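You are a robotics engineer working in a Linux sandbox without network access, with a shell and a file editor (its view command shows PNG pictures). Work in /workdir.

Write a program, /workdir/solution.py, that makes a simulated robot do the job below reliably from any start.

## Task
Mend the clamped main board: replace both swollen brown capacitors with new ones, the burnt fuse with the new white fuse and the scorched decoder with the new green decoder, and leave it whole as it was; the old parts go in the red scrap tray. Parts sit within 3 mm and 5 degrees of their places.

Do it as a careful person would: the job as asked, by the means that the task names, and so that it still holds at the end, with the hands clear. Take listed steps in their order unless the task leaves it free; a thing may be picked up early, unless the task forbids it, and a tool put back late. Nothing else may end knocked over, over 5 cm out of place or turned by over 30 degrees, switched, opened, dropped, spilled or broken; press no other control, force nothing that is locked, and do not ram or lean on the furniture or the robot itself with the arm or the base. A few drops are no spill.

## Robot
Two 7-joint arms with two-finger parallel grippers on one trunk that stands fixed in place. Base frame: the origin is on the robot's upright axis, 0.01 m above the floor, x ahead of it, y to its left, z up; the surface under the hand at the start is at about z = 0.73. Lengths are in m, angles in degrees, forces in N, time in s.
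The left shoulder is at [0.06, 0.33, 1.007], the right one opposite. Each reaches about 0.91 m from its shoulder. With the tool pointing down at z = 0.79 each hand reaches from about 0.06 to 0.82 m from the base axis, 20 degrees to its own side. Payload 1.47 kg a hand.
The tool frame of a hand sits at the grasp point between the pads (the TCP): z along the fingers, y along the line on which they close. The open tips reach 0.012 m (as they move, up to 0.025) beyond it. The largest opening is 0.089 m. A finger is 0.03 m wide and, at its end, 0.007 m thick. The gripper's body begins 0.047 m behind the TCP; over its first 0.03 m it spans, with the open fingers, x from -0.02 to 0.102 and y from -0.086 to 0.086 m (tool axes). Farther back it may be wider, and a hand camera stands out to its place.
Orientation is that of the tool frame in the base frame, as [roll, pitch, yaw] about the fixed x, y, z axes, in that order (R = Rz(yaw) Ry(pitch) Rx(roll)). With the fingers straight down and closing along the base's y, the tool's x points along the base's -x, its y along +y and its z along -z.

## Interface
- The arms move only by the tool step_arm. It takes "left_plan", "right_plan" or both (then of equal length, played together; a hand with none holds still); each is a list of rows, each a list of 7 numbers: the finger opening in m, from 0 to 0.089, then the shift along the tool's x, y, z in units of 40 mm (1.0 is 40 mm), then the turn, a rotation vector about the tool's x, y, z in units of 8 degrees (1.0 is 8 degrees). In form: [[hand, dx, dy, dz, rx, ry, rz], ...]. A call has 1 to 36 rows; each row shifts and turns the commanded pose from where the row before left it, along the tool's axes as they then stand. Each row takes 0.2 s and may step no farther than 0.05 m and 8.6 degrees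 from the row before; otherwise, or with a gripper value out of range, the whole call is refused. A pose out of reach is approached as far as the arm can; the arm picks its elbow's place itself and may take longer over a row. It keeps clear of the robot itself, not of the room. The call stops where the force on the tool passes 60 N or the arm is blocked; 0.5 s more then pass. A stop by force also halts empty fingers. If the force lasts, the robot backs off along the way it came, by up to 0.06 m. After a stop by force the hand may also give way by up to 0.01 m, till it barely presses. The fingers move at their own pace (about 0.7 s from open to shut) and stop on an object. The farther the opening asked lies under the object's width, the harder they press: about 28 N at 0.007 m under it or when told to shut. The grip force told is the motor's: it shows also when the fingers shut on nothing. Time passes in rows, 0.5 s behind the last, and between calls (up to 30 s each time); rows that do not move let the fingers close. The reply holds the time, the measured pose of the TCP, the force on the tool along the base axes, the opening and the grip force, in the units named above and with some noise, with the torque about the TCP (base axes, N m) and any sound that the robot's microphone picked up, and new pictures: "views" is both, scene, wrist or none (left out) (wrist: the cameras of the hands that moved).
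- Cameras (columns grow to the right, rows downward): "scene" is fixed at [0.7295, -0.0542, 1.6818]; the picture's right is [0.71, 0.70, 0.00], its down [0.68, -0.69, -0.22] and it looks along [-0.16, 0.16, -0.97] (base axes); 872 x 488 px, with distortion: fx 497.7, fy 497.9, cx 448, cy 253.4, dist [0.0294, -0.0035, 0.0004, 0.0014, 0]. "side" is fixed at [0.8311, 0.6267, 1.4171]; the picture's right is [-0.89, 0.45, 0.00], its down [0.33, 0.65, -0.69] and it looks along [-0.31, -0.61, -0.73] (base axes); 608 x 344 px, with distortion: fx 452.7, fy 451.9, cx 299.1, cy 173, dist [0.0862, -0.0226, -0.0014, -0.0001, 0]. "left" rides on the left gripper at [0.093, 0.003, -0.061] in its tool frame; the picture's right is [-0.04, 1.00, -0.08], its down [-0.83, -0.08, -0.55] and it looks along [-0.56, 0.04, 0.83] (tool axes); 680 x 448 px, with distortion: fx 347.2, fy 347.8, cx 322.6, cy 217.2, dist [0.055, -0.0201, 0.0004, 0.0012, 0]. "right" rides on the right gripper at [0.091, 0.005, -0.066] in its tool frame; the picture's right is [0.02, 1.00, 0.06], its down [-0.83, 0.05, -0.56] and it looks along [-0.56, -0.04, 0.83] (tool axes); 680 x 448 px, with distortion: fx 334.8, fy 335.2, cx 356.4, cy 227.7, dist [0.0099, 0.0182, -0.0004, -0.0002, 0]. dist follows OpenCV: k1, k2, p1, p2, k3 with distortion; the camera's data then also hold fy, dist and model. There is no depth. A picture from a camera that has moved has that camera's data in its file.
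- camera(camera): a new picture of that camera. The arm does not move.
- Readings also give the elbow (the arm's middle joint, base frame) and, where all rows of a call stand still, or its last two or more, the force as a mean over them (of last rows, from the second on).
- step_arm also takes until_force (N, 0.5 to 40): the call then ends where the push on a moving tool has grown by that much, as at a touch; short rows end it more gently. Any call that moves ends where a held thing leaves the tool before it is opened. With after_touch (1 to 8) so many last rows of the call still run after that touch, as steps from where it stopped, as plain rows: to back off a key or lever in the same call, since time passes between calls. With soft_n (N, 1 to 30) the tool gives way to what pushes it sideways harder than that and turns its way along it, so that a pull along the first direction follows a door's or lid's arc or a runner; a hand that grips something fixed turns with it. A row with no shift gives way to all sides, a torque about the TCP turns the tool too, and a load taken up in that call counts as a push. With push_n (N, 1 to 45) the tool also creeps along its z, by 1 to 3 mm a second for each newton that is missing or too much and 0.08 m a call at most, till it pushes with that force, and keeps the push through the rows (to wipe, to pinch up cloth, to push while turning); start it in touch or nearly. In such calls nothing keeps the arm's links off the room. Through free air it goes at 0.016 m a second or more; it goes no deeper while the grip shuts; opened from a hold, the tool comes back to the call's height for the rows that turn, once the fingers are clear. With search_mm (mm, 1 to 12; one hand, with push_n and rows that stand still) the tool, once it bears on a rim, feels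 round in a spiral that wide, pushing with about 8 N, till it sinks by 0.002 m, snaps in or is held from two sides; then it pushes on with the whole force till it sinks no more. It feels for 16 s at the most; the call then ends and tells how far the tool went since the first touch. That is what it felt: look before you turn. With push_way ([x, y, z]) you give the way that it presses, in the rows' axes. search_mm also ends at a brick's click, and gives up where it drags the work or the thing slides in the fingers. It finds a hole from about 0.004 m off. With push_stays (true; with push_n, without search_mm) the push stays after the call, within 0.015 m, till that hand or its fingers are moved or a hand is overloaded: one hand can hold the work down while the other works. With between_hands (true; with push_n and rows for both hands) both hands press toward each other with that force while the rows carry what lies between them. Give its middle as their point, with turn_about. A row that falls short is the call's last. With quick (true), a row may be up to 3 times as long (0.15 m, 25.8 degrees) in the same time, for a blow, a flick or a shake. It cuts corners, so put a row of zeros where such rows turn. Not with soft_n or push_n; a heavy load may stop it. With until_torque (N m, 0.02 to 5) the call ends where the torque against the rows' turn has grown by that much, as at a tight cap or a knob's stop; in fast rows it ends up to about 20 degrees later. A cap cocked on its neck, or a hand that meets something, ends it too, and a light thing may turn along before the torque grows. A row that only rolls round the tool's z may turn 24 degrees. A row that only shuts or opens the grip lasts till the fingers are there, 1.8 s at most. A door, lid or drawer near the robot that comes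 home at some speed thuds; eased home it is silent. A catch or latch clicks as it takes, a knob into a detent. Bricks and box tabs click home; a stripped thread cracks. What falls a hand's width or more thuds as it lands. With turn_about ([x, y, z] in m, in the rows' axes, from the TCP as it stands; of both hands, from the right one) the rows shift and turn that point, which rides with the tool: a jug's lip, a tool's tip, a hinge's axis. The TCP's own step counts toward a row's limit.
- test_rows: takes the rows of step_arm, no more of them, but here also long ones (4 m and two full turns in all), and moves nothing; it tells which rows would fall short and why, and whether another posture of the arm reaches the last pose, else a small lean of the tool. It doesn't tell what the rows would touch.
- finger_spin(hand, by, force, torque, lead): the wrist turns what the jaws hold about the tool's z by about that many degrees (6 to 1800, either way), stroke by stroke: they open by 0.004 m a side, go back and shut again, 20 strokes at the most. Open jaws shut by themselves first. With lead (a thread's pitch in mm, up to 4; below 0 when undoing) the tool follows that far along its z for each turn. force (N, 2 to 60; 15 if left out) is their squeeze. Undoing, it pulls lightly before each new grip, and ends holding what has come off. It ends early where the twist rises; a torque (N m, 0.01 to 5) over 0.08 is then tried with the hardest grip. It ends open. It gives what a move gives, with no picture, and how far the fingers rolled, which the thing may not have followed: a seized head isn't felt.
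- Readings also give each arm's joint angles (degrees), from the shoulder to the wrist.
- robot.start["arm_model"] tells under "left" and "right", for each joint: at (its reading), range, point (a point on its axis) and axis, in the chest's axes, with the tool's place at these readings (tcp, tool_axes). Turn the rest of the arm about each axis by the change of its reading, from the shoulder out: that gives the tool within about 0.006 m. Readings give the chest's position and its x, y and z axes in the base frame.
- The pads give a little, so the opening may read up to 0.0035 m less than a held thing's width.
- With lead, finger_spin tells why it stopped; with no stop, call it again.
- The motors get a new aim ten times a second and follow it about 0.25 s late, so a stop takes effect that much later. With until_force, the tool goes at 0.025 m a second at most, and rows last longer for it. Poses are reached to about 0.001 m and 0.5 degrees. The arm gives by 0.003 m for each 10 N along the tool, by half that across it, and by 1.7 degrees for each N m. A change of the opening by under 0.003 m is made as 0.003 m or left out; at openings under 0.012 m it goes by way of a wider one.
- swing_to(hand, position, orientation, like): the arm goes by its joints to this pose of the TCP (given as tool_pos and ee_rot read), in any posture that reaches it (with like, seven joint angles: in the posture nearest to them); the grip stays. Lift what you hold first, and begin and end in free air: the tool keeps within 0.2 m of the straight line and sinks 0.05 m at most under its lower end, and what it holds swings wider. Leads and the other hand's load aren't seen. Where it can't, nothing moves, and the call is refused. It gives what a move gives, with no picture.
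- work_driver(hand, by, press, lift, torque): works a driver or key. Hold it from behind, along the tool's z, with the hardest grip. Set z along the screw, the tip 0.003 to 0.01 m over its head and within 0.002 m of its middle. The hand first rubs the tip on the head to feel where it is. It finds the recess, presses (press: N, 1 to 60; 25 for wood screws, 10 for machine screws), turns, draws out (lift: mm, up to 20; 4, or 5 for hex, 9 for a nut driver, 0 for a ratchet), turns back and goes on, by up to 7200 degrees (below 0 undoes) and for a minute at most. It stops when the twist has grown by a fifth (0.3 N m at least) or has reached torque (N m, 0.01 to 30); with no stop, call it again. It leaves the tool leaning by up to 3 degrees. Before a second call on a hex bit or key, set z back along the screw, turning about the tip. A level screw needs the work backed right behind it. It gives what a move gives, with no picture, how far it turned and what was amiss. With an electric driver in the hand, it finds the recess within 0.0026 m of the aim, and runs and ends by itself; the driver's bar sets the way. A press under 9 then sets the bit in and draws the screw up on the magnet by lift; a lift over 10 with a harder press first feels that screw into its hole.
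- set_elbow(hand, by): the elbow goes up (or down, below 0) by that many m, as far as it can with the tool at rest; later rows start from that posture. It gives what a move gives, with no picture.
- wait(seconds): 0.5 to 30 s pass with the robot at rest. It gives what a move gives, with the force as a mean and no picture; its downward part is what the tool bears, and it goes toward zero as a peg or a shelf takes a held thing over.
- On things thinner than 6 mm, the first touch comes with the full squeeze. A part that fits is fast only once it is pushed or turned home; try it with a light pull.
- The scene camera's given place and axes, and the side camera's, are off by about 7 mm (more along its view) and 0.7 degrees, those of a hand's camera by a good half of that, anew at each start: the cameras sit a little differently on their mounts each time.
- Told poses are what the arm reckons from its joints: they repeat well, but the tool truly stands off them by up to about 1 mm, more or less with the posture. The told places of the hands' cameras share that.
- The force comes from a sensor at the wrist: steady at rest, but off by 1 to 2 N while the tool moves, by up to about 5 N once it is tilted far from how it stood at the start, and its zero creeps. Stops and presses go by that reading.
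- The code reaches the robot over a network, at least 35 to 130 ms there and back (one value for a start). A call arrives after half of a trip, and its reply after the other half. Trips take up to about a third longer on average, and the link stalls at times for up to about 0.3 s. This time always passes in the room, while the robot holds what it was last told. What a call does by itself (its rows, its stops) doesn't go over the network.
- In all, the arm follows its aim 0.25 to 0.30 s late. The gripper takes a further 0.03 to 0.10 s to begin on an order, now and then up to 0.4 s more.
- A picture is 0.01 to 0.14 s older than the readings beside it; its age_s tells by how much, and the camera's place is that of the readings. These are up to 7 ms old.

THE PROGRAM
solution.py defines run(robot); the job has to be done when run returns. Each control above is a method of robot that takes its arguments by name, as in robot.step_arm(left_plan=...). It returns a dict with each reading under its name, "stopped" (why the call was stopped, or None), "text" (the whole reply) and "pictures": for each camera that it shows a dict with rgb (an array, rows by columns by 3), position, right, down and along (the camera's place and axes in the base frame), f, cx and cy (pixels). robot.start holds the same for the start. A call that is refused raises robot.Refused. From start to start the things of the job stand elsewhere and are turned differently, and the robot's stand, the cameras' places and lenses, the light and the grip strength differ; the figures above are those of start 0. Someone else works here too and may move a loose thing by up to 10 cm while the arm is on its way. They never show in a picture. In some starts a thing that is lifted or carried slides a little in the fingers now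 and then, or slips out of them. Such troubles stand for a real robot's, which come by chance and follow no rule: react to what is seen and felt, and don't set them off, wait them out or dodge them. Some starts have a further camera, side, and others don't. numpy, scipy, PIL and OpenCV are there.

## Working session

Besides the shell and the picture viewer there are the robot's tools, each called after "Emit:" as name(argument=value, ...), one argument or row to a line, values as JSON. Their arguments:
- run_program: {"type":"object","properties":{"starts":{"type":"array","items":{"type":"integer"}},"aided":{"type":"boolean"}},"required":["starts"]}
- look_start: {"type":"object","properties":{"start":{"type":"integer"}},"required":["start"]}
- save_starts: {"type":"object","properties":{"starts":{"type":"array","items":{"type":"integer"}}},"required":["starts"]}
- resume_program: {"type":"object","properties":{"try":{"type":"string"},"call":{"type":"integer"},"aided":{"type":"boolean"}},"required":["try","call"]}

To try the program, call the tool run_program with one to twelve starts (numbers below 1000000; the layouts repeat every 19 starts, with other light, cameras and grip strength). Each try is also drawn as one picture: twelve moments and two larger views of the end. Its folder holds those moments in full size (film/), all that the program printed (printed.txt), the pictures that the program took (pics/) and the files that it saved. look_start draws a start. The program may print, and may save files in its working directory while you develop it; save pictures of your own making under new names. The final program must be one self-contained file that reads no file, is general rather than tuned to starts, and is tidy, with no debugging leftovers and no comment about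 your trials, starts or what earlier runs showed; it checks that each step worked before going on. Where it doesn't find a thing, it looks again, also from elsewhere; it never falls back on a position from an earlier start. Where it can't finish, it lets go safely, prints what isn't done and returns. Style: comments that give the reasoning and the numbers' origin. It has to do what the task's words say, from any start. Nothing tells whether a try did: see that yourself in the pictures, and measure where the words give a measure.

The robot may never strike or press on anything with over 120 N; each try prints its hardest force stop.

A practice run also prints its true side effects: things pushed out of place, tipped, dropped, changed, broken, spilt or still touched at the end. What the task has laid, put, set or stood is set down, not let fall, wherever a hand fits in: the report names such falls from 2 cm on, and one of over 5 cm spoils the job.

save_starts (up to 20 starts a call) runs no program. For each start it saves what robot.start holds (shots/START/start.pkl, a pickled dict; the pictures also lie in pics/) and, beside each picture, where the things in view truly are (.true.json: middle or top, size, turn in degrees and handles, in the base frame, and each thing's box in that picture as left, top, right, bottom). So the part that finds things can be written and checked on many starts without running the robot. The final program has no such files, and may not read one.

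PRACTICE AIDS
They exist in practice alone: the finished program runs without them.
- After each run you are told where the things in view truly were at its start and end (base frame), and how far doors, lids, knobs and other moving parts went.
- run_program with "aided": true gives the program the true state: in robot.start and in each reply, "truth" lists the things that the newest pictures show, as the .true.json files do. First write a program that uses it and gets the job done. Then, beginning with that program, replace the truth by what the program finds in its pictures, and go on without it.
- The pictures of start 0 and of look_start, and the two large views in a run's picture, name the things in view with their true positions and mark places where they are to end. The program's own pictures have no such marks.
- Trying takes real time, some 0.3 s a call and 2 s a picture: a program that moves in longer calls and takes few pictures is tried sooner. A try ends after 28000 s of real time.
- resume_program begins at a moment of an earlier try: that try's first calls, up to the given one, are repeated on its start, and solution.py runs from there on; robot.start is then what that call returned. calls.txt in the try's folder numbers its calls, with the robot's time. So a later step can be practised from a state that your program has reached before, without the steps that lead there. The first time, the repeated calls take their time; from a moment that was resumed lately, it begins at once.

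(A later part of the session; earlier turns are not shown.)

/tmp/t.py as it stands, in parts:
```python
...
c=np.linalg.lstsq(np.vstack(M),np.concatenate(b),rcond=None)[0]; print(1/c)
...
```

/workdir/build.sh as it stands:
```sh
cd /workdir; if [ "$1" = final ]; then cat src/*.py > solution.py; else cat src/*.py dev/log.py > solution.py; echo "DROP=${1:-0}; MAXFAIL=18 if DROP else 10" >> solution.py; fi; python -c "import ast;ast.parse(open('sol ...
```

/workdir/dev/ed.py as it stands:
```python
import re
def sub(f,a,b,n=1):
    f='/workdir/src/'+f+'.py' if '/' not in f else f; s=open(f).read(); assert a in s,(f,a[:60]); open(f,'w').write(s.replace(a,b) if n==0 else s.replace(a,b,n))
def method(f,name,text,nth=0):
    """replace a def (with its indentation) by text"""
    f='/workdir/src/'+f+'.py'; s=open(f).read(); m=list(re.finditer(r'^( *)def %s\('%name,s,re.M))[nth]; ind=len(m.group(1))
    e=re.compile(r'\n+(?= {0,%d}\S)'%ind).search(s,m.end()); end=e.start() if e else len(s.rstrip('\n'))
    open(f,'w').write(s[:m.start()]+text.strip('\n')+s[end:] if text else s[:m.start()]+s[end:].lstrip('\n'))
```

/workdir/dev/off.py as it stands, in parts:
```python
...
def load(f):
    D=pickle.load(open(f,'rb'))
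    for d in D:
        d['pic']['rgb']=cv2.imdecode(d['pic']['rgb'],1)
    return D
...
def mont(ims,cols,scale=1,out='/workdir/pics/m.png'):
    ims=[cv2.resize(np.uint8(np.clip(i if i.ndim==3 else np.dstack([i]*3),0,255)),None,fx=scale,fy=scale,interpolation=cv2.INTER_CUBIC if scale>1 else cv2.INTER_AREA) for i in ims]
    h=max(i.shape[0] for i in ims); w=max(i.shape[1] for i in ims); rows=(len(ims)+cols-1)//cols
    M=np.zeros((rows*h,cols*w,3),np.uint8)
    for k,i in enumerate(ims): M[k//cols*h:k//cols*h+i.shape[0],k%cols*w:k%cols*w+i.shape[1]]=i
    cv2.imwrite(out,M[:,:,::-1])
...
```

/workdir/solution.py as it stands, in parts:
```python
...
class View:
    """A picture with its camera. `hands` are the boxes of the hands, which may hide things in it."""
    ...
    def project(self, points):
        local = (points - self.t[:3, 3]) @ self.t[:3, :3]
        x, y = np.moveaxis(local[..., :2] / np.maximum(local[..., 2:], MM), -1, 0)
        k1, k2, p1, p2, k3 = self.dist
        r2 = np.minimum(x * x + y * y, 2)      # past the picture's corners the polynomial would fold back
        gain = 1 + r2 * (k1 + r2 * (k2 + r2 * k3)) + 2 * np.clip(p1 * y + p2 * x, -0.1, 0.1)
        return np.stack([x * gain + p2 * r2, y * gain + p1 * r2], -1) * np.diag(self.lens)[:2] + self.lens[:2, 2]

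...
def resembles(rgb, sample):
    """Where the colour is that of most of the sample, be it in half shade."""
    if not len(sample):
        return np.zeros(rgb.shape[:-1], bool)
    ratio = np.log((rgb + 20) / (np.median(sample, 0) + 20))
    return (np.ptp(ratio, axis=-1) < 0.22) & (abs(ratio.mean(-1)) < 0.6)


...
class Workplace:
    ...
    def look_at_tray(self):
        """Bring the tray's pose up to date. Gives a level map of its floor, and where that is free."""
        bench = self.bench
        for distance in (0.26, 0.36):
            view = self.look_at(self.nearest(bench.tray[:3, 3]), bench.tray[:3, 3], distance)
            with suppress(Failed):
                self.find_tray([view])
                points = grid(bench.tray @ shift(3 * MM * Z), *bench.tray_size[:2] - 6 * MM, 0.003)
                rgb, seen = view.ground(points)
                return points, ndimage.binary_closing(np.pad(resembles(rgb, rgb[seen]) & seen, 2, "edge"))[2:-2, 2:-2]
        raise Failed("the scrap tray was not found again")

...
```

View /workdir/pics/m.png

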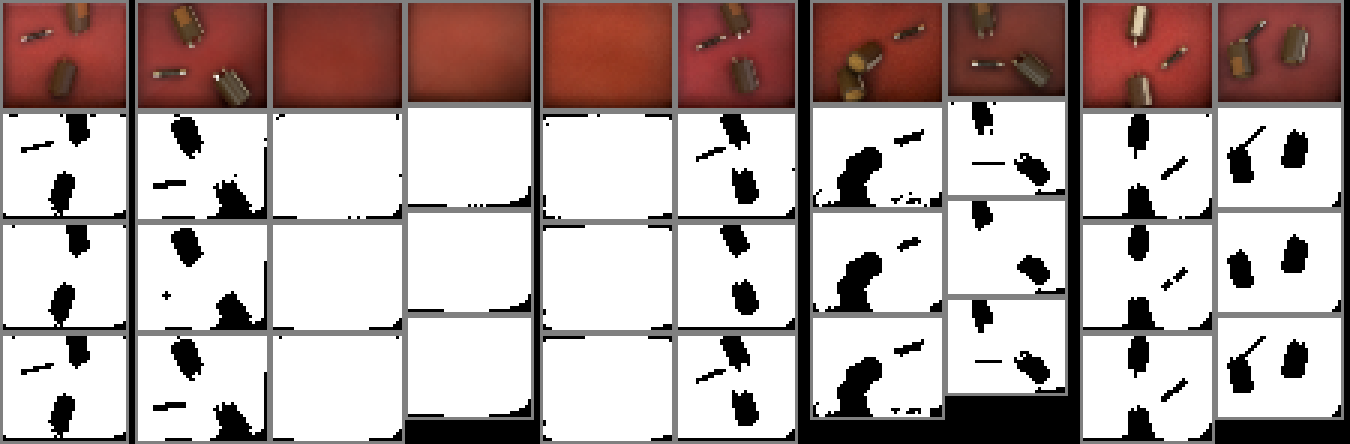

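View /workdir/runs/050_start197/film.png

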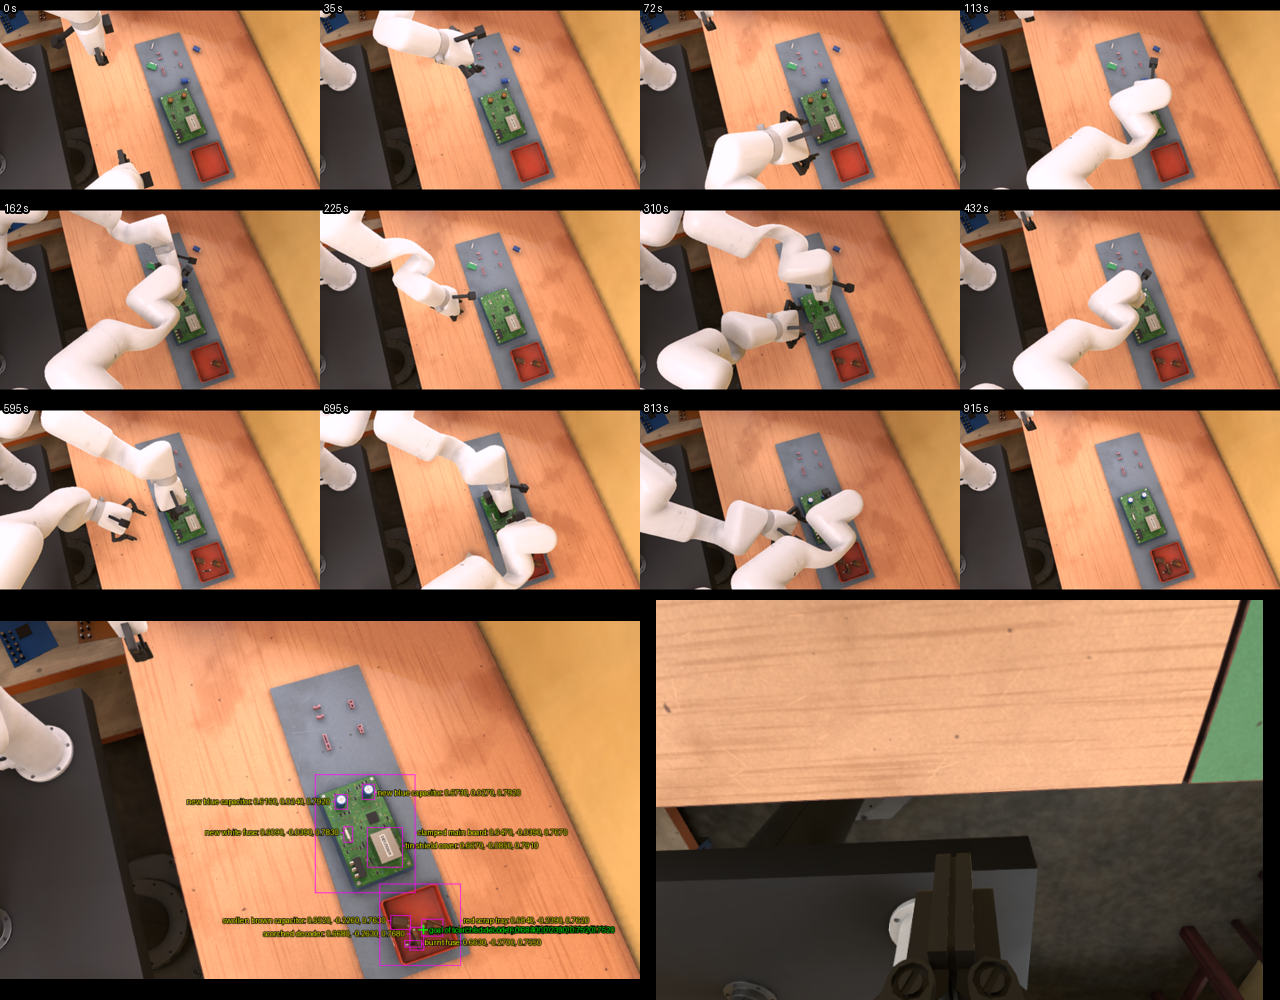

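```bash
cd /workdir/dev && python - <<'E'
from ed import *
sub('d_job','''                return points, ndimage.binary_closing(np.pad(resembles(rgb, rgb[seen]) & seen, 2, "edge"))[2:-2, 2:-2]
''','''                free = resembles(rgb, rgb[seen]) & seen
                return points, free | (cv2.blur(np.float32(free), (3, 3)) > 0.7)     # two cells in nine are mere grain
''')
E
cd /workdir && sh build.sh final && python dev/lint.py | head -4; awk 'length>120' solution.py | wc -l; cp solution.py dev/final_051.py; diff dev/final_050.py solution.py; grep -nE "open\(|pickle|truth|imwrite|import os" solution.py; grep -niE "#.*(trial|start [0-9]|earlier run|debug)" solution.py
```

```text
unused local edges {'x'}
unused local roll {'view', 't', 'k'}
unused local doubt {'view', 't', 'k'}
stored, never read []
0
1580c1580,1581
<                 return points, ndimage.binary_closing(np.pad(resembles(rgb, rgb[seen]) & seen, 2, "edge"))[2:-2, 2:-2]
---
>                 free = resembles(rgb, rgb[seen]) & seen
>                 return points, free | (cv2.blur(np.float32(free), (3, 3)) > 0.7)     # two cells in nine are mere grain
```

Emit:
run_program(
  starts=[202,203,204,205,206,207,209,210,213,215,216,217],
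)

```text
start 202: the simulator could not run this start; take another

start 203: the simulator could not run this start; take another

start 204: the simulator could not run this start; take another

start 205: the simulator could not run this start; take another

start 206: the simulator could not run this start; take another

start 207: the simulator could not run this start; take another

start 209: the simulator could not run this start; take another

start 210: the simulator could not run this start; take another

start 213: the simulator could not run this start; take another

start 215: the simulator could not run this start; take another

start 216: the simulator could not run this start; take another

start 217: the simulator could not run this start; take another
```

```bash
cd /workdir && df -h /workdir /tmp && du -sh runs shots dev pics 2>/dev/null; ls runs | tail -4; free -m; python -c "import solution; print('imports fine', solution.run)"; rm -rf __pycache__; ls -la /tmp/*.pkl
```

```text
Filesystem      Size  Used Avail Use% Mounted on
/dev/vda        252G   12G   70G  15% /
/dev/vda        252G   12G   70G  15% /
7.9G	runs
106M	shots
974M	dev
5.2M	pics
050_start199
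050_start200
050_start201
050_start208
               total        used        free      shared  buff/cache   available
Mem:            3983         402        3221          13         631        3581
Swap:              0           0           0
imports fine <function run at 0x7fe3d8f53c40>
-rw-r--r-- 1 agent agent 339541582 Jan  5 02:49 /tmp/cal.pkl
-rw-r--r-- 1 agent agent      4031 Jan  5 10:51 /tmp/fusecand.pkl
-rw-r--r-- 1 agent agent 567573811 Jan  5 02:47 /tmp/held.pkl
-rw-r--r-- 1 agent agent 244740657 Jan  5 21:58 /tmp/tray.pkl
```

Emit:
run_program(
  starts=[221],
)

```text
start 221: the program ran to its end; ended at 1038 s after 689 calls; force stops 0; side effects: none; picture: runs/052_start221/film.png
truly, at the start (base frame, m): clamped main board middle [0.616, -0.043, 0.765], turned -86.0 degrees; new blue capacitor middle [0.736, -0.135, 0.757], turned 76.0 degrees; new blue capacitor middle [0.71, 0.089, 0.757], turned -169.0 degrees; new white fuse middle [0.733, 0.238, 0.742], turned -167.0 degrees; new green decoder middle [0.492, 0.122, 0.743], turned 168.0 degrees; tin shield cover middle [0.636, -0.087, 0.787], turned -86.0 degrees; swollen brown capacitor middle [0.586, 0.017, 0.789], turned -86.0 degrees; swollen brown capacitor middle [0.64, 0.02, 0.789], turned -86.0 degrees; burnt fuse middle [0.581, -0.044, 0.78], turned -86.0 degrees; red scrap tray top [0.677, -0.29, 0.751], turned -86.0 degrees; slate work mat middle [0.639, -0.062, 0.748], turned -86.0 degrees; red scrap tray middle [0.677, -0.29, 0.761], turned -86.0 degrees
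truly, at the end (base frame, m): clamped main board middle [0.616, -0.043, 0.765], turned -86.0 degrees; new blue capacitor middle [0.639, 0.021, 0.789], turned -86.0 degrees; new blue capacitor middle [0.585, 0.017, 0.789], turned -87.0 degrees; new white fuse middle [0.58, -0.043, 0.779], turned 94.0 degrees; new green decoder middle [0.635, -0.087, 0.785], turned -86.0 degrees; tin shield cover middle [0.635, -0.087, 0.787], turned -86.0 degrees; swollen brown capacitor middle [0.694, -0.239, 0.761], turned 73.0 degrees; swollen brown capacitor middle [0.653, -0.292, 0.761], turned -74.0 degrees; burnt fuse middle [0.697, -0.282, 0.754], turned -166.0 degrees; scorched decoder middle [0.714, -0.315, 0.755], turned -86.0 degrees; red scrap tray top [0.677, -0.29, 0.751], turned -86.0 degrees; red scrap tray middle [0.677, -0.29, 0.761], turned -86.0 degrees; blue cloth middle [0.649, -0.573, 0.76], its own corners [[0.781, -0.613, 0.74], [0.731, -0.541, 0.74], [0.581, -0.515, 0.74], [0.523, -0.662, 0.761]], 28% lying open
Trouble: the new fuse did not go in
The board is mended.
```

Emit:
run_program(
  starts=[222,223,224,225,226,228,229,232,234,235,236],
)

```text
start 222: the program ran to its end; ended at 1120 s after 737 calls; force stops 1, the hardest at 60 N; side effects: none; picture: runs/053_start222/film.png
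truly, at the start (base frame, m): clamped main board middle [0.603, -0.03, 0.764], turned -85.0 degrees; new blue capacitor middle [0.732, -0.025, 0.749], turned -3.0 degrees; new blue capacitor middle [0.763, 0.26, 0.749], turned -133.0 degrees; new white fuse middle [0.573, 0.216, 0.749], turned -166.0 degrees; new green decoder middle [0.546, 0.146, 0.75], turned -126.0 degrees; tin shield cover middle [0.624, -0.075, 0.788], turned -85.0 degrees; swollen brown capacitor middle [0.571, 0.032, 0.789], turned -85.0 degrees; swollen brown capacitor middle [0.627, 0.037, 0.789], turned -85.0 degrees; burnt fuse middle [0.566, -0.031, 0.78], turned -85.0 degrees; red scrap tray top [0.632, -0.276, 0.75], turned -90.0 degrees; red scrap tray middle [0.632, -0.276, 0.76], turned -90.0 degrees; slate work mat middle [0.607, -0.036, 0.747], turned -90.0 degrees
truly, at the end (base frame, m): clamped main board middle [0.603, -0.03, 0.764], turned -86.0 degrees; new blue capacitor middle [0.627, 0.037, 0.789], turned -85.0 degrees; new blue capacitor middle [0.571, 0.032, 0.789], turned -87.0 degrees; new white fuse middle [0.566, -0.031, 0.78], turned -86.0 degrees; new green decoder middle [0.624, -0.075, 0.786], turned -87.0 degrees; tin shield cover middle [0.624, -0.075, 0.788], turned -86.0 degrees; swollen brown capacitor middle [0.636, -0.317, 0.761], turned -109.0 degrees; swollen brown capacitor middle [0.654, -0.279, 0.761], turned -76.0 degrees; burnt fuse middle [0.622, -0.249, 0.753], turned -125.0 degrees; scorched decoder middle [0.6, -0.295, 0.754], turned -78.0 degrees; red scrap tray top [0.632, -0.276, 0.75], turned -90.0 degrees; blue cloth middle [0.583, -0.547, 0.759], its own corners [[0.713, -0.596, 0.739], [0.668, -0.52, 0.739], [0.519, -0.484,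 0.739], [0.452, -0.628, 0.76]], 28% lying open; red scrap tray middle [0.632, -0.276, 0.76], turned -90.0 degrees
The board is mended.

start 223: the program ran to its end; ended at 937 s after 615 calls; force stops 0; side effects: none; picture: runs/053_start223/film.png
truly, at the start (base frame, m): clamped main board middle [0.606, 0.003, 0.764], turned -90.0 degrees; new blue capacitor middle [0.723, 0.043, 0.748], turned -144.0 degrees; new blue capacitor middle [0.73, 0.108, 0.748], turned -89.0 degrees; new white fuse middle [0.542, 0.214, 0.748], turned 148.0 degrees; new green decoder middle [0.471, 0.037, 0.746], turned 9.0 degrees; tin shield cover middle [0.623, -0.044, 0.787], turned -90.0 degrees; swollen brown capacitor middle [0.579, 0.067, 0.789], turned -90.0 degrees; swollen brown capacitor middle [0.636, 0.067, 0.789], turned -90.0 degrees; burnt fuse middle [0.569, 0.005, 0.779], turned -90.0 degrees; red scrap tray top [0.604, -0.255, 0.749], turned -91.0 degrees; red scrap tray middle [0.604, -0.255, 0.759], turned -91.0 degrees; slate work mat middle [0.584, -0.015, 0.747], turned -91.0 degrees; blue cloth middle [0.549, -0.525, 0.758], its own corners [[0.678, -0.577, 0.738], [0.634, -0.501, 0.738], [0.487, -0.461, 0.738], [0.417, -0.603, 0.759]], 28% lying open
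truly, at the end (base frame, m): clamped main board middle [0.606, 0.003, 0.764], turned -90.0 degrees; new blue capacitor middle [0.578, 0.068, 0.789], turned -90.0 degrees; new blue capacitor middle [0.635, 0.067, 0.789], turned -90.0 degrees; new white fuse middle [0.568, 0.005, 0.78], turned 90.0 degrees; new green decoder middle [0.623, -0.044, 0.785], turned -91.0 degrees; tin shield cover middle [0.623, -0.044, 0.787], turned -90.0 degrees; swollen brown capacitor middle [0.575, -0.282, 0.76], turned -86.0 degrees; swollen brown capacitor middle [0.633, -0.26, 0.759], turned 39.0 degrees; burnt fuse middle [0.622, -0.229, 0.752], turned 170.0 degrees; scorched decoder middle [0.611, -0.296, 0.753], turned -24.0 degrees; red scrap tray top [0.604, -0.255, 0.749], turned -91.0 degrees; blue cloth middle [0.549, -0.525, 0.758], its own corners [[0.678, -0.577, 0.738], [0.634, -0.501, 0.738], [0.487, -0.461, 0.738], [0.417, -0.603, 0.759]], 28% lying open; red scrap tray middle [0.604, -0.255, 0.759], turned -91.0 degrees
The board is mended.

start 224: the program ran to its end; ended at 946 s after 598 calls; force stops 0; side effects: none; picture: runs/053_start224/film.png
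truly, at the start (base frame, m): clamped main board middle [0.583, 0.027, 0.775], turned -93.0 degrees; new blue capacitor middle [0.716, -0.032, 0.759], turned -7.0 degrees; new blue capacitor middle [0.713, 0.046, 0.759], turned -109.0 degrees; new white fuse middle [0.558, 0.344, 0.759], turned -77.0 degrees; new green decoder middle [0.47, 0.22, 0.756], turned 41.0 degrees; tin shield cover middle [0.599, -0.022, 0.799], turned -93.0 degrees; swollen brown capacitor middle [0.558, 0.095, 0.801], turned -93.0 degrees; swollen brown capacitor middle [0.616, 0.092, 0.801], turned -93.0 degrees; burnt fuse middle [0.545, 0.031, 0.791], turned -93.0 degrees; red scrap tray top [0.607, -0.182, 0.76], turned -92.0 degrees; red scrap tray middle [0.607, -0.182, 0.769], turned -92.0 degrees; slate work mat middle [0.591, 0.064, 0.758], turned -92.0 degrees; blue cloth middle [0.568, -0.452, 0.769], its own corners [[0.698, -0.5, 0.749], [0.653, -0.424, 0.749], [0.504, -0.389, 0.749], [0.438, -0.533, 0.77]], 28% lying open
truly, at the end (base frame, m): clamped main board middle [0.583, 0.027, 0.775], turned -93.0 degrees; new blue capacitor middle [0.616, 0.092, 0.801], turned -93.0 degrees; new blue capacitor middle [0.558, 0.095, 0.801], turned -92.0 degrees; new white fuse middle [0.545, 0.032, 0.791], turned -93.0 degrees; new green decoder middle [0.598, -0.021, 0.797], turned -93.0 degrees; tin shield cover middle [0.598, -0.021, 0.799], turned -93.0 degrees; swollen brown capacitor middle [0.601, -0.227, 0.771], turned -10.0 degrees; swollen brown capacitor middle [0.579, -0.166, 0.771], turned -147.0 degrees; burnt fuse middle [0.617, -0.195, 0.763], turned -112.0 degrees; scorched decoder middle [0.611, -0.16, 0.764], turned -70.0 degrees; red scrap tray top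 [0.607, -0.182, 0.76], turned -92.0 degrees; blue cloth middle [0.568, -0.452, 0.769], its own corners [[0.698, -0.5, 0.749], [0.653, -0.424, 0.749], [0.504, -0.389, 0.749], [0.438, -0.533, 0.77]], 28% lying open; red scrap tray middle [0.607, -0.182, 0.769], turned -92.0 degrees
Trouble: the left hand missed the new decoder
The board is mended.

start 225: the program ran to its end; ended at 922 s after 587 calls; force stops 0; side effects: none; picture: runs/053_start225/film.png
truly, at the start (base frame, m): clamped main board middle [0.57, -0.094, 0.775], turned -95.0 degrees; new blue capacitor middle [0.573, 0.071, 0.767], turned 11.0 degrees; new blue capacitor middle [0.724, 0.2, 0.759], turned 64.0 degrees; new white fuse middle [0.54, 0.206, 0.759], turned -148.0 degrees; new green decoder middle [0.484, 0.118, 0.76], turned 87.0 degrees; tin shield cover middle [0.583, -0.144, 0.799], turned -95.0 degrees; swollen brown capacitor middle [0.547, -0.026, 0.8], turned -95.0 degrees; swollen brown capacitor middle [0.605, -0.031, 0.8], turned -95.0 degrees; burnt fuse middle [0.532, -0.089, 0.791], turned -95.0 degrees; red scrap tray top [0.6, -0.299, 0.76], turned -90.0 degrees; red scrap tray middle [0.6, -0.299, 0.771], turned -90.0 degrees; slate work mat middle [0.577, -0.054, 0.757], turned -90.0 degrees; blue cloth middle [0.542, -0.552, 0.769], its own corners [[0.672, -0.602, 0.749], [0.628, -0.526, 0.749], [0.479, -0.488, 0.749], [0.41, -0.631, 0.77]], 28% lying open
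truly, at the end (base frame, m): clamped main board middle [0.569, -0.094, 0.775], turned -95.0 degrees; new blue capacitor middle [0.604, -0.031, 0.8], turned -95.0 degrees; new blue capacitor middle [0.547, -0.026, 0.801], turned -94.0 degrees; new white fuse middle [0.531, -0.089, 0.791], turned -95.0 degrees; new green decoder middle [0.583, -0.143, 0.797], turned -96.0 degrees; tin shield cover middle [0.583, -0.143, 0.799], turned -95.0 degrees; swollen brown capacitor middle [0.62, -0.343, 0.771], turned 55.0 degrees; swollen brown capacitor middle [0.579, -0.284, 0.771], turned -128.0 degrees; burnt fuse middle [0.622, -0.306, 0.763], turned -95.0 degrees; scorched decoder middle [0.575, -0.34, 0.764], turned -13.0 degrees; red scrap tray top [0.6, -0.299, 0.76], turned -90.0 degrees; blue cloth middle [0.542, -0.552, 0.769], its own corners [[0.672, -0.602, 0.749], [0.628, -0.526, 0.749], [0.479, -0.488, 0.749], [0.41, -0.631, 0.77]], 28% lying open; red scrap tray middle [0.6, -0.299, 0.771], turned -90.0 degrees
The board is mended.

start 226: the program ran to its end; ended at 1082 s after 739 calls; force stops 0; side effects: none; picture: runs/053_start226/film.png
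truly, at the start (base frame, m): clamped main board middle [0.616, -0.162, 0.771], turned -92.0 degrees; new blue capacitor middle [0.651, -0.038, 0.763], turned 85.0 degrees; new blue capacitor middle [0.778, 0.006, 0.755], turned -168.0 degrees; new white fuse middle [0.72, 0.166, 0.755], turned -33.0 degrees; new green decoder middle [0.491, 0.01, 0.748], turned 56.0 degrees; tin shield cover middle [0.632, -0.21, 0.795], turned -92.0 degrees; swollen brown capacitor middle [0.591, -0.095, 0.796], turned -92.0 degrees; swollen brown capacitor middle [0.648, -0.097, 0.796], turned -92.0 degrees; burnt fuse middle [0.578, -0.158, 0.787], turned -92.0 degrees; red scrap tray top [0.627, -0.365, 0.757], turned -94.0 degrees; red scrap tray middle [0.627, -0.365, 0.767], turned -94.0 degrees; slate work mat middle [0.619, -0.121, 0.754], turned -94.0 degrees
truly, at the end (base frame, m): clamped main board middle [0.616, -0.161, 0.771], turned -92.0 degrees; new blue capacitor middle [0.648, -0.097, 0.796], turned -92.0 degrees; new blue capacitor middle [0.59, -0.095, 0.796], turned -91.0 degrees; new white fuse middle [0.578, -0.158, 0.787], turned -92.0 degrees; new green decoder middle [0.632, -0.209, 0.793], turned -91.0 degrees; tin shield cover middle [0.632, -0.209, 0.795], turned -92.0 degrees; swollen brown capacitor middle [0.595, -0.382, 0.768], turned -104.0 degrees; swollen brown capacitor middle [0.649, -0.386, 0.768], turned -139.0 degrees; burnt fuse middle [0.629, -0.338, 0.76], turned -92.0 degrees; scorched decoder middle [0.607, -0.346, 0.761], turned -92.0 degrees; red scrap tray top [0.627, -0.365, 0.757], turned -94.0 degrees; red scrap tray middle [0.627, -0.365, 0.767], turned -94.0 degrees; blue cloth middle [0.56, -0.628, 0.765], its own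 corners [[0.686, -0.686, 0.745], [0.646, -0.608, 0.745], [0.5, -0.561, 0.745], [0.423, -0.7, 0.766]], 28% lying open; slate work mat middle [0.619, -0.12, 0.754], turned -94.0 degrees
The board is mended.

start 228: the program ran to its end; ended at 974 s after 604 calls; force stops 0; side effects: none; picture: runs/053_start228/film.png
truly, at the start (base frame, m): clamped main board middle [0.653, 0.088, 0.756], turned -84.0 degrees; new blue capacitor middle [0.732, 0.263, 0.741], turned 89.0 degrees; new blue capacitor middle [0.761, 0.203, 0.74], turned -45.0 degrees; new white fuse middle [0.562, 0.364, 0.741], turned 135.0 degrees; new green decoder middle [0.526, 0.212, 0.741], turned 167.0 degrees; tin shield cover middle [0.675, 0.045, 0.779], turned -84.0 degrees; swollen brown capacitor middle [0.62, 0.148, 0.78], turned -84.0 degrees; swollen brown capacitor middle [0.675, 0.154, 0.78], turned -84.0 degrees; burnt fuse middle [0.617, 0.086, 0.771], turned -84.0 degrees; red scrap tray top [0.691, -0.164, 0.742], turned -83.0 degrees; slate work mat middle [0.638, 0.065, 0.739], turned -83.0 degrees
truly, at the end (base frame, m): clamped main board middle [0.652, 0.088, 0.756], turned -84.0 degrees; new blue capacitor middle [0.619, 0.148, 0.78], turned -84.0 degrees; new blue capacitor middle [0.674, 0.154, 0.78], turned -84.0 degrees; new white fuse middle [0.616, 0.087, 0.771], turned 96.0 degrees; new green decoder middle [0.674, 0.045, 0.777], turned -84.0 degrees; tin shield cover middle [0.674, 0.045, 0.779], turned -84.0 degrees; swollen brown capacitor middle [0.684, -0.214, 0.752], turned 61.0 degrees; swollen brown capacitor middle [0.72, -0.174, 0.752], turned -128.0 degrees; burnt fuse middle [0.702, -0.129, 0.745], turned -144.0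 degrees; scorched decoder middle [0.673, -0.18, 0.745], turned -84.0 degrees; red scrap tray top [0.692, -0.164, 0.742], turned -83.0 degrees; blue cloth middle [0.662, -0.448, 0.751], its own corners [[0.796, -0.481, 0.731], [0.743, -0.411, 0.731], [0.591, -0.392, 0.731], [0.541, -0.543, 0.752]], 28% lying open
Trouble: the right hand missed the new capacitor
The board is mended.

start 229: the program ran to its end; ended at 1072 s after 740 calls; force stops 0; side effects: none; picture: runs/053_start229/film.png
truly, at the start (base frame, m): clamped main board middle [0.616, -0.095, 0.771], turned -86.0 degrees; new blue capacitor middle [0.672, 0.149, 0.763], turned 114.0 degrees; new blue capacitor middle [0.653, 0.084, 0.763], turned -98.0 degrees; new white fuse middle [0.584, 0.019, 0.755], turned -144.0 degrees; new green decoder middle [0.476, -0.009, 0.752], turned -164.0 degrees; tin shield cover middle [0.637, -0.142, 0.795], turned -86.0 degrees; swollen brown capacitor middle [0.584, -0.032, 0.796], turned -86.0 degrees; swollen brown capacitor middle [0.641, -0.028, 0.796], turned -86.0 degrees; burnt fuse middle [0.578, -0.096, 0.787], turned -86.0 degrees; red scrap tray top [0.666, -0.352, 0.756], turned -83.0 degrees; slate work mat middle [0.612, -0.114, 0.754], turned -83.0 degrees; red scrap tray middle [0.666, -0.352, 0.765], turned -83.0 degrees; blue cloth middle [0.573, -0.557, 0.765], its own corners [[0.703, -0.605, 0.745], [0.657, -0.53, 0.745], [0.509, -0.495, 0.745], [0.442, -0.639, 0.766]], 28% lying open
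truly, at the end (base frame, m): clamped main board middle [0.616, -0.095, 0.771], turned -87.0 degrees; new blue capacitor middle [0.642, -0.028, 0.796], turned -87.0 degrees; new blue capacitor middle [0.585, -0.032, 0.796], turned -87.0 degrees; new white fuse middle [0.578, -0.096, 0.786], turned 93.0 degrees; new green decoder middle [0.637, -0.142, 0.793], turned -87.0 degrees; tin shield cover middle [0.637, -0.142, 0.795], turned -87.0 degrees; swollen brown capacitor middle [0.643, -0.31, 0.767], turned 82.0 degrees; swollen brown capacitor middle [0.69, -0.343, 0.767], turned -62.0 degrees; burnt fuse middle [0.676, -0.374, 0.759], turned -126.0 degrees; scorched decoder middle [0.655, -0.35, 0.76], turned -80.0 degrees; red scrap tray top [0.667, -0.352, 0.756], turned -82.0 degrees; blue cloth middle [0.573, -0.557, 0.765], its own corners [[0.703, -0.605, 0.745], [0.657, -0.53, 0.745], [0.509, -0.495, 0.745], [0.442, -0.639, 0.766]], 28% lying open; red scrap tray middle [0.667, -0.352, 0.765], turned -82.0 degrees; slate work mat middle [0.612, -0.114, 0.754], turned -83.0 degrees
Trouble: the left hand missed the new decoder
The board is mended.

start 232: the program ran to its end; ended at 1073 s after 730 calls; force stops 1, the hardest at 60 N; side effects: none; picture: runs/053_start232/film.png
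truly, at the start (base frame, m): clamped main board middle [0.617, -0.026, 0.768], turned -92.0 degrees; new blue capacitor middle [0.74, -0.036, 0.753], turned 89.0 degrees; new blue capacitor middle [0.764, 0.199, 0.753], turned 164.0 degrees; new white fuse middle [0.547, 0.236, 0.753], turned -108.0 degrees; new green decoder middle [0.516, -0.032, 0.754], turned 20.0 degrees; tin shield cover middle [0.633, -0.074, 0.792], turned -92.0 degrees; swollen brown capacitor middle [0.593, 0.039, 0.793], turned -92.0 degrees; swollen brown capacitor middle [0.649, 0.036, 0.793], turned -92.0 degrees; burnt fuse middle [0.58, -0.023, 0.784], turned -92.0 degrees; red scrap tray top [0.645, -0.255, 0.754], turned -89.0 degrees; red scrap tray middle [0.645, -0.255, 0.763], turned -89.0 degrees; slate work mat middle [0.616, -0.017, 0.751], turned -89.0 degrees
truly, at the end (base frame, m): clamped main board middle [0.618, -0.026, 0.768], turned -92.0 degrees; new blue capacitor middle [0.649, 0.037, 0.793], turned -92.0 degrees; new blue capacitor middle [0.593, 0.039, 0.793], turned -92.0 degrees; new white fuse middle [0.581, -0.022, 0.784], turned -92.0 degrees; new green decoder middle [0.633, -0.073, 0.79], turned -92.0 degrees; tin shield cover middle [0.633, -0.073, 0.792], turned -92.0 degrees; swollen brown capacitor middle [0.644, -0.28, 0.764], turned 64.0 degrees; swollen brown capacitor middle [0.62, -0.234, 0.764], turned -131.0 degrees; burnt fuse middle [0.662, -0.233, 0.757], turned -173.0 degrees; scorched decoder middle [0.599, -0.277, 0.768], turned -92.0 degrees; red scrap tray top [0.645, -0.255, 0.754], turned -89.0 degrees; blue cloth middle [0.602, -0.528, 0.763], its own corners [[0.733, -0.574, 0.743], [0.687, -0.5, 0.743], [0.537, -0.467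, 0.743], [0.473, -0.611, 0.764]], 28% lying open; red scrap tray middle [0.645, -0.255, 0.763], turned -89.0 degrees
The board is mended.

start 234: the program ran to its end; ended at 1320 s after 949 calls; force stops 0; side effects: none; picture: runs/053_start234/film.png
truly, at the start (base frame, m): clamped main board middle [0.589, -0.15, 0.772], turned -88.0 degrees; new blue capacitor middle [0.716, 0.013, 0.756], turned -117.0 degrees; new blue capacitor middle [0.765, -0.217, 0.756], turned -8.0 degrees; new white fuse middle [0.558, 0.155, 0.756], turned -27.0 degrees; new green decoder middle [0.455, -0.006, 0.749], turned -113.0 degrees; tin shield cover middle [0.608, -0.197, 0.796], turned -88.0 degrees; swollen brown capacitor middle [0.559, -0.086, 0.797], turned -88.0 degrees; swollen brown capacitor middle [0.616, -0.084, 0.797], turned -88.0 degrees; burnt fuse middle [0.551, -0.149, 0.788], turned -88.0 degrees; red scrap tray top [0.597, -0.356, 0.757], turned -92.0 degrees; red scrap tray middle [0.597, -0.356, 0.767], turned -92.0 degrees; blue cloth middle [0.537, -0.622, 0.766], its own corners [[0.665, -0.676, 0.746], [0.623, -0.599, 0.746], [0.476, -0.557, 0.746], [0.403, -0.698, 0.768]], 28% lying open; slate work mat middle [0.581, -0.113, 0.755], turned -92.0 degrees
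truly, at the end (base frame, m): clamped main board middle [0.589, -0.15, 0.772], turned -88.0 degrees; new blue capacitor middle [0.559, -0.086, 0.797], turned -88.0 degrees; new blue capacitor middle [0.616, -0.084, 0.797], turned -88.0 degrees; new white fuse middle [0.551, -0.149, 0.788], turned 92.0 degrees; new green decoder middle [0.608, -0.197, 0.794], turned -87.0 degrees; tin shield cover middle [0.608, -0.197, 0.796], turned -87.0 degrees; swollen brown capacitor middle [0.602, -0.386, 0.768], turned -117.0 degrees; swollen brown capacitor middle [0.62, -0.349, 0.768], turned -75.0 degrees; burnt fuse middle [0.597, -0.309, 0.76], turned -106.0 degrees; scorched decoder middle [0.578, -0.352, 0.761], turned -28.0 degrees; red scrap tray top [0.595, -0.355, 0.757], turned -92.0 degrees; red scrap tray middle [0.595, -0.355, 0.767], turned -92.0 degrees; blue cloth middle [0.537, -0.622, 0.766], its own corners [[0.665, -0.676, 0.746], [0.623, -0.599, 0.746], [0.476, -0.557, 0.746], [0.403, -0.698, 0.768]], 28% lying open; slate work mat middle [0.581, -0.113, 0.755], turned -92.0 degrees
Trouble: the new fuse did not snap home
Trouble: the new fuse has slipped away
Trouble: the new fuse did not snap home
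The board is mended.

start 235: the program ran to its end; ended at 1064 s after 709 calls; force stops 0; side effects: none; picture: runs/053_start235/film.png
truly, at the start (base frame, m): clamped main board middle [0.647, -0.039, 0.767], turned -87.0 degrees; new blue capacitor middle [0.708, 0.095, 0.759], turned -20.0 degrees; new blue capacitor middle [0.811, 0.221, 0.751], turned -46.0 degrees; new white fuse middle [0.629, 0.293, 0.751], turned -122.0 degrees; new green decoder middle [0.599, 0.203, 0.752], turned -40.0 degrees; tin shield cover middle [0.668, -0.085, 0.791], turned -87.0 degrees; swollen brown capacitor middle [0.616, 0.024, 0.792], turned -87.0 degrees; swollen brown capacitor middle [0.673, 0.027, 0.792], turned -87.0 degrees; burnt fuse middle [0.61, -0.039, 0.783], turned -87.0 degrees; red scrap tray top [0.684, -0.239, 0.752], turned -90.0 degrees; slate work mat middle [0.66, 0.002, 0.75], turned -90.0 degrees
truly, at the end (base frame, m): clamped main board middle [0.647, -0.039, 0.767], turned -87.0 degrees; new blue capacitor middle [0.673, 0.028, 0.792], turned -87.0 degrees; new blue capacitor middle [0.616, 0.025, 0.792], turned -87.0 degrees; new white fuse middle [0.609, -0.038, 0.783], turned 93.0 degrees; new green decoder middle [0.667, -0.085, 0.789], turned -86.0 degrees; tin shield cover middle [0.667, -0.085, 0.791], turned -87.0 degrees; swollen brown capacitor middle [0.681, -0.235, 0.763], turned -124.0 degrees; swollen brown capacitor middle [0.717, -0.255, 0.763], turned -127.0 degrees; burnt fuse middle [0.668, -0.263, 0.755], turned -127.0 degrees; scorched decoder middle [0.646, -0.205, 0.756], turned -89.0 degrees; red scrap tray top [0.684, -0.239, 0.752], turned -90.0 degrees; blue cloth middle [0.634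, -0.509, 0.761], its own corners [[0.763, -0.558, 0.741], [0.719, -0.483, 0.741], [0.57, -0.446, 0.741], [0.503, -0.589, 0.762]], 28% lying open; red scrap tray middle [0.684, -0.239, 0.762], turned -90.0 degrees
Trouble: something lies in the way of the burnt fuse
The board is mended.

start 236: the program ran to its end; ended at 1035 s after 729 calls; force stops 1, the hardest at 60 N; side effects: none; picture: runs/053_start236/film.png
truly, at the start (base frame, m): clamped main board middle [0.646, -0.008, 0.761], turned -80.0 degrees; new blue capacitor middle [0.808, 0.258, 0.746], turned -44.0 degrees; new blue capacitor middle [0.716, 0.169, 0.753], turned 131.0 degrees; new white fuse middle [0.556, 0.326, 0.746], turned -64.0 degrees; new green decoder middle [0.551, 0.102, 0.747], turned -10.0 degrees; tin shield cover middle [0.67, -0.049, 0.783], turned -80.0 degrees; swollen brown capacitor middle [0.609, 0.047, 0.785], turned -80.0 degrees; swollen brown capacitor middle [0.662, 0.057, 0.785], turned -80.0 degrees; burnt fuse middle [0.611, -0.013, 0.776], turned -80.0 degrees; red scrap tray top [0.677, -0.196, 0.747], turned -89.0 degrees; red scrap tray middle [0.677, -0.196, 0.758], turned -89.0 degrees; slate work mat middle [0.649, 0.032, 0.745], turned -89.0 degrees
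truly, at the end (base frame, m): clamped main board middle [0.646, -0.008, 0.761], turned -80.0 degrees; new blue capacitor middle [0.609, 0.048, 0.785], turned -79.0 degrees; new blue capacitor middle [0.662, 0.058, 0.785], turned -80.0 degrees; new white fuse middle [0.61, -0.012, 0.775], turned -80.0 degrees; new green decoder middle [0.67, -0.049, 0.781], turned -81.0 degrees; tin shield cover middle [0.67, -0.049, 0.783], turned -80.0 degrees; swollen brown capacitor middle [0.686, -0.207, 0.758], turned -32.0 degrees; swollen brown capacitor middle [0.662, -0.182, 0.758], turned -130.0 degrees; burnt fuse middle [0.694, -0.16, 0.75], turned -119.0 degrees; scorched decoder middle [0.645, -0.235, 0.751], turned -82.0 degrees; red scrap tray top [0.677, -0.195, 0.747], turned -89.0 degrees; blue cloth middle [0.636, -0.479, 0.757], its own corners [[0.767, -0.525, 0.736], [0.72, -0.451, 0.736], [0.571, -0.418, 0.736], [0.507, -0.563, 0.758]], 28% lying open; red scrap tray middle [0.677, -0.195, 0.758], turned -89.0 degrees
The board is mended.
```

```bash
cd /workdir/dev && python - <<'E'
from off import *
import json
ims=[]
for run,p in (('053_start232',(.62,-.27,.765)),('053_start234',(.551,-.149,.788))):
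    p=np.array(p); c=[]
    for f in sorted(glob.glob(f'/workdir/runs/{run}/pics/*.png'),key=lambda f:int(f.split('/')[-1].split('_')[0]))[::-1]:
        j=json.load(open(f[:-3]+'json')); j['rgb']=cv2.imread(f)[:,:,::-1]; v=View(j); u=v.project(p)
        if 100<u[0]<580 and 90<u[1]<260 and (p-v.t[:3,3])@v.t[:3,2]>0:
            x,y=np.int32(u); im=cv2.resize(np.ascontiguousarray(j['rgb'][y-85:y+85,x-85:x+85]),None,fx=2,fy=2,interpolation=cv2.INTER_CUBIC)
            cv2.putText(im,run[-3:]+'/'+f.split('/')[-1][:-4],(4,18),0,.55,(255,255,0),2); c.append(im)
            if len(c)==3: break
    ims+=c
mont(ims,3)
E
cd /workdir && cmp solution.py dev/final_051.py && cmp solution.py runs/053_start236/solution.py && echo "solution.py is the tested final build" && tail -6 solution.py
```

```text
solution.py is the tested final build

def run(robot):
    repair = Repair(robot)
    undone = repair.mend()
    repair.let_go()
    print("Not done: " + "; ".join(undone) if undone else "The board is mended.")
```

View /workdir/pics/m.png

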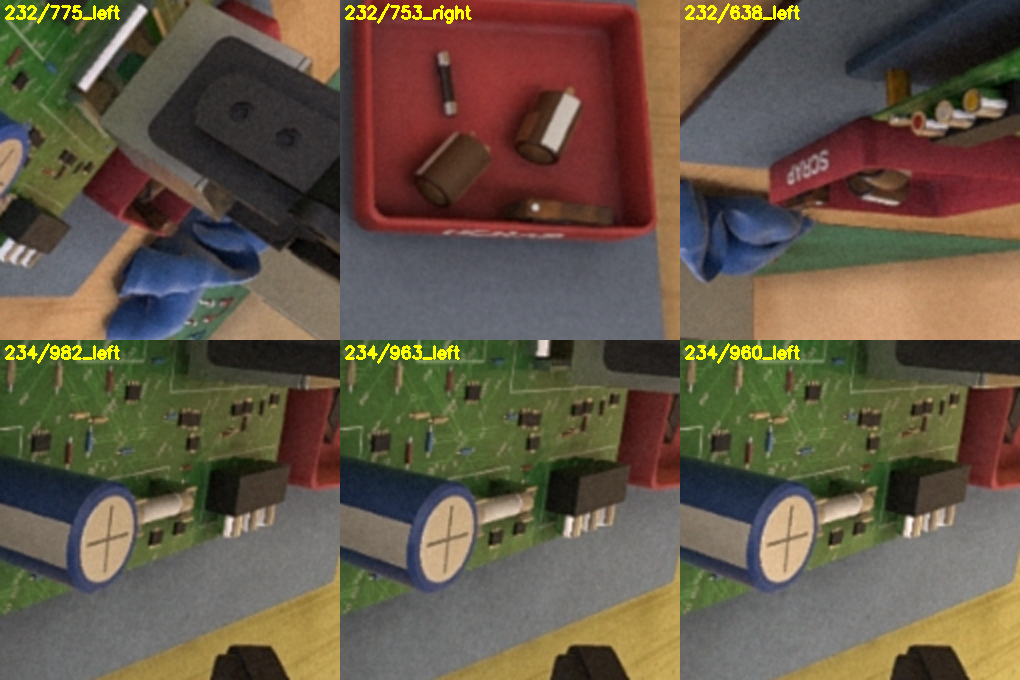

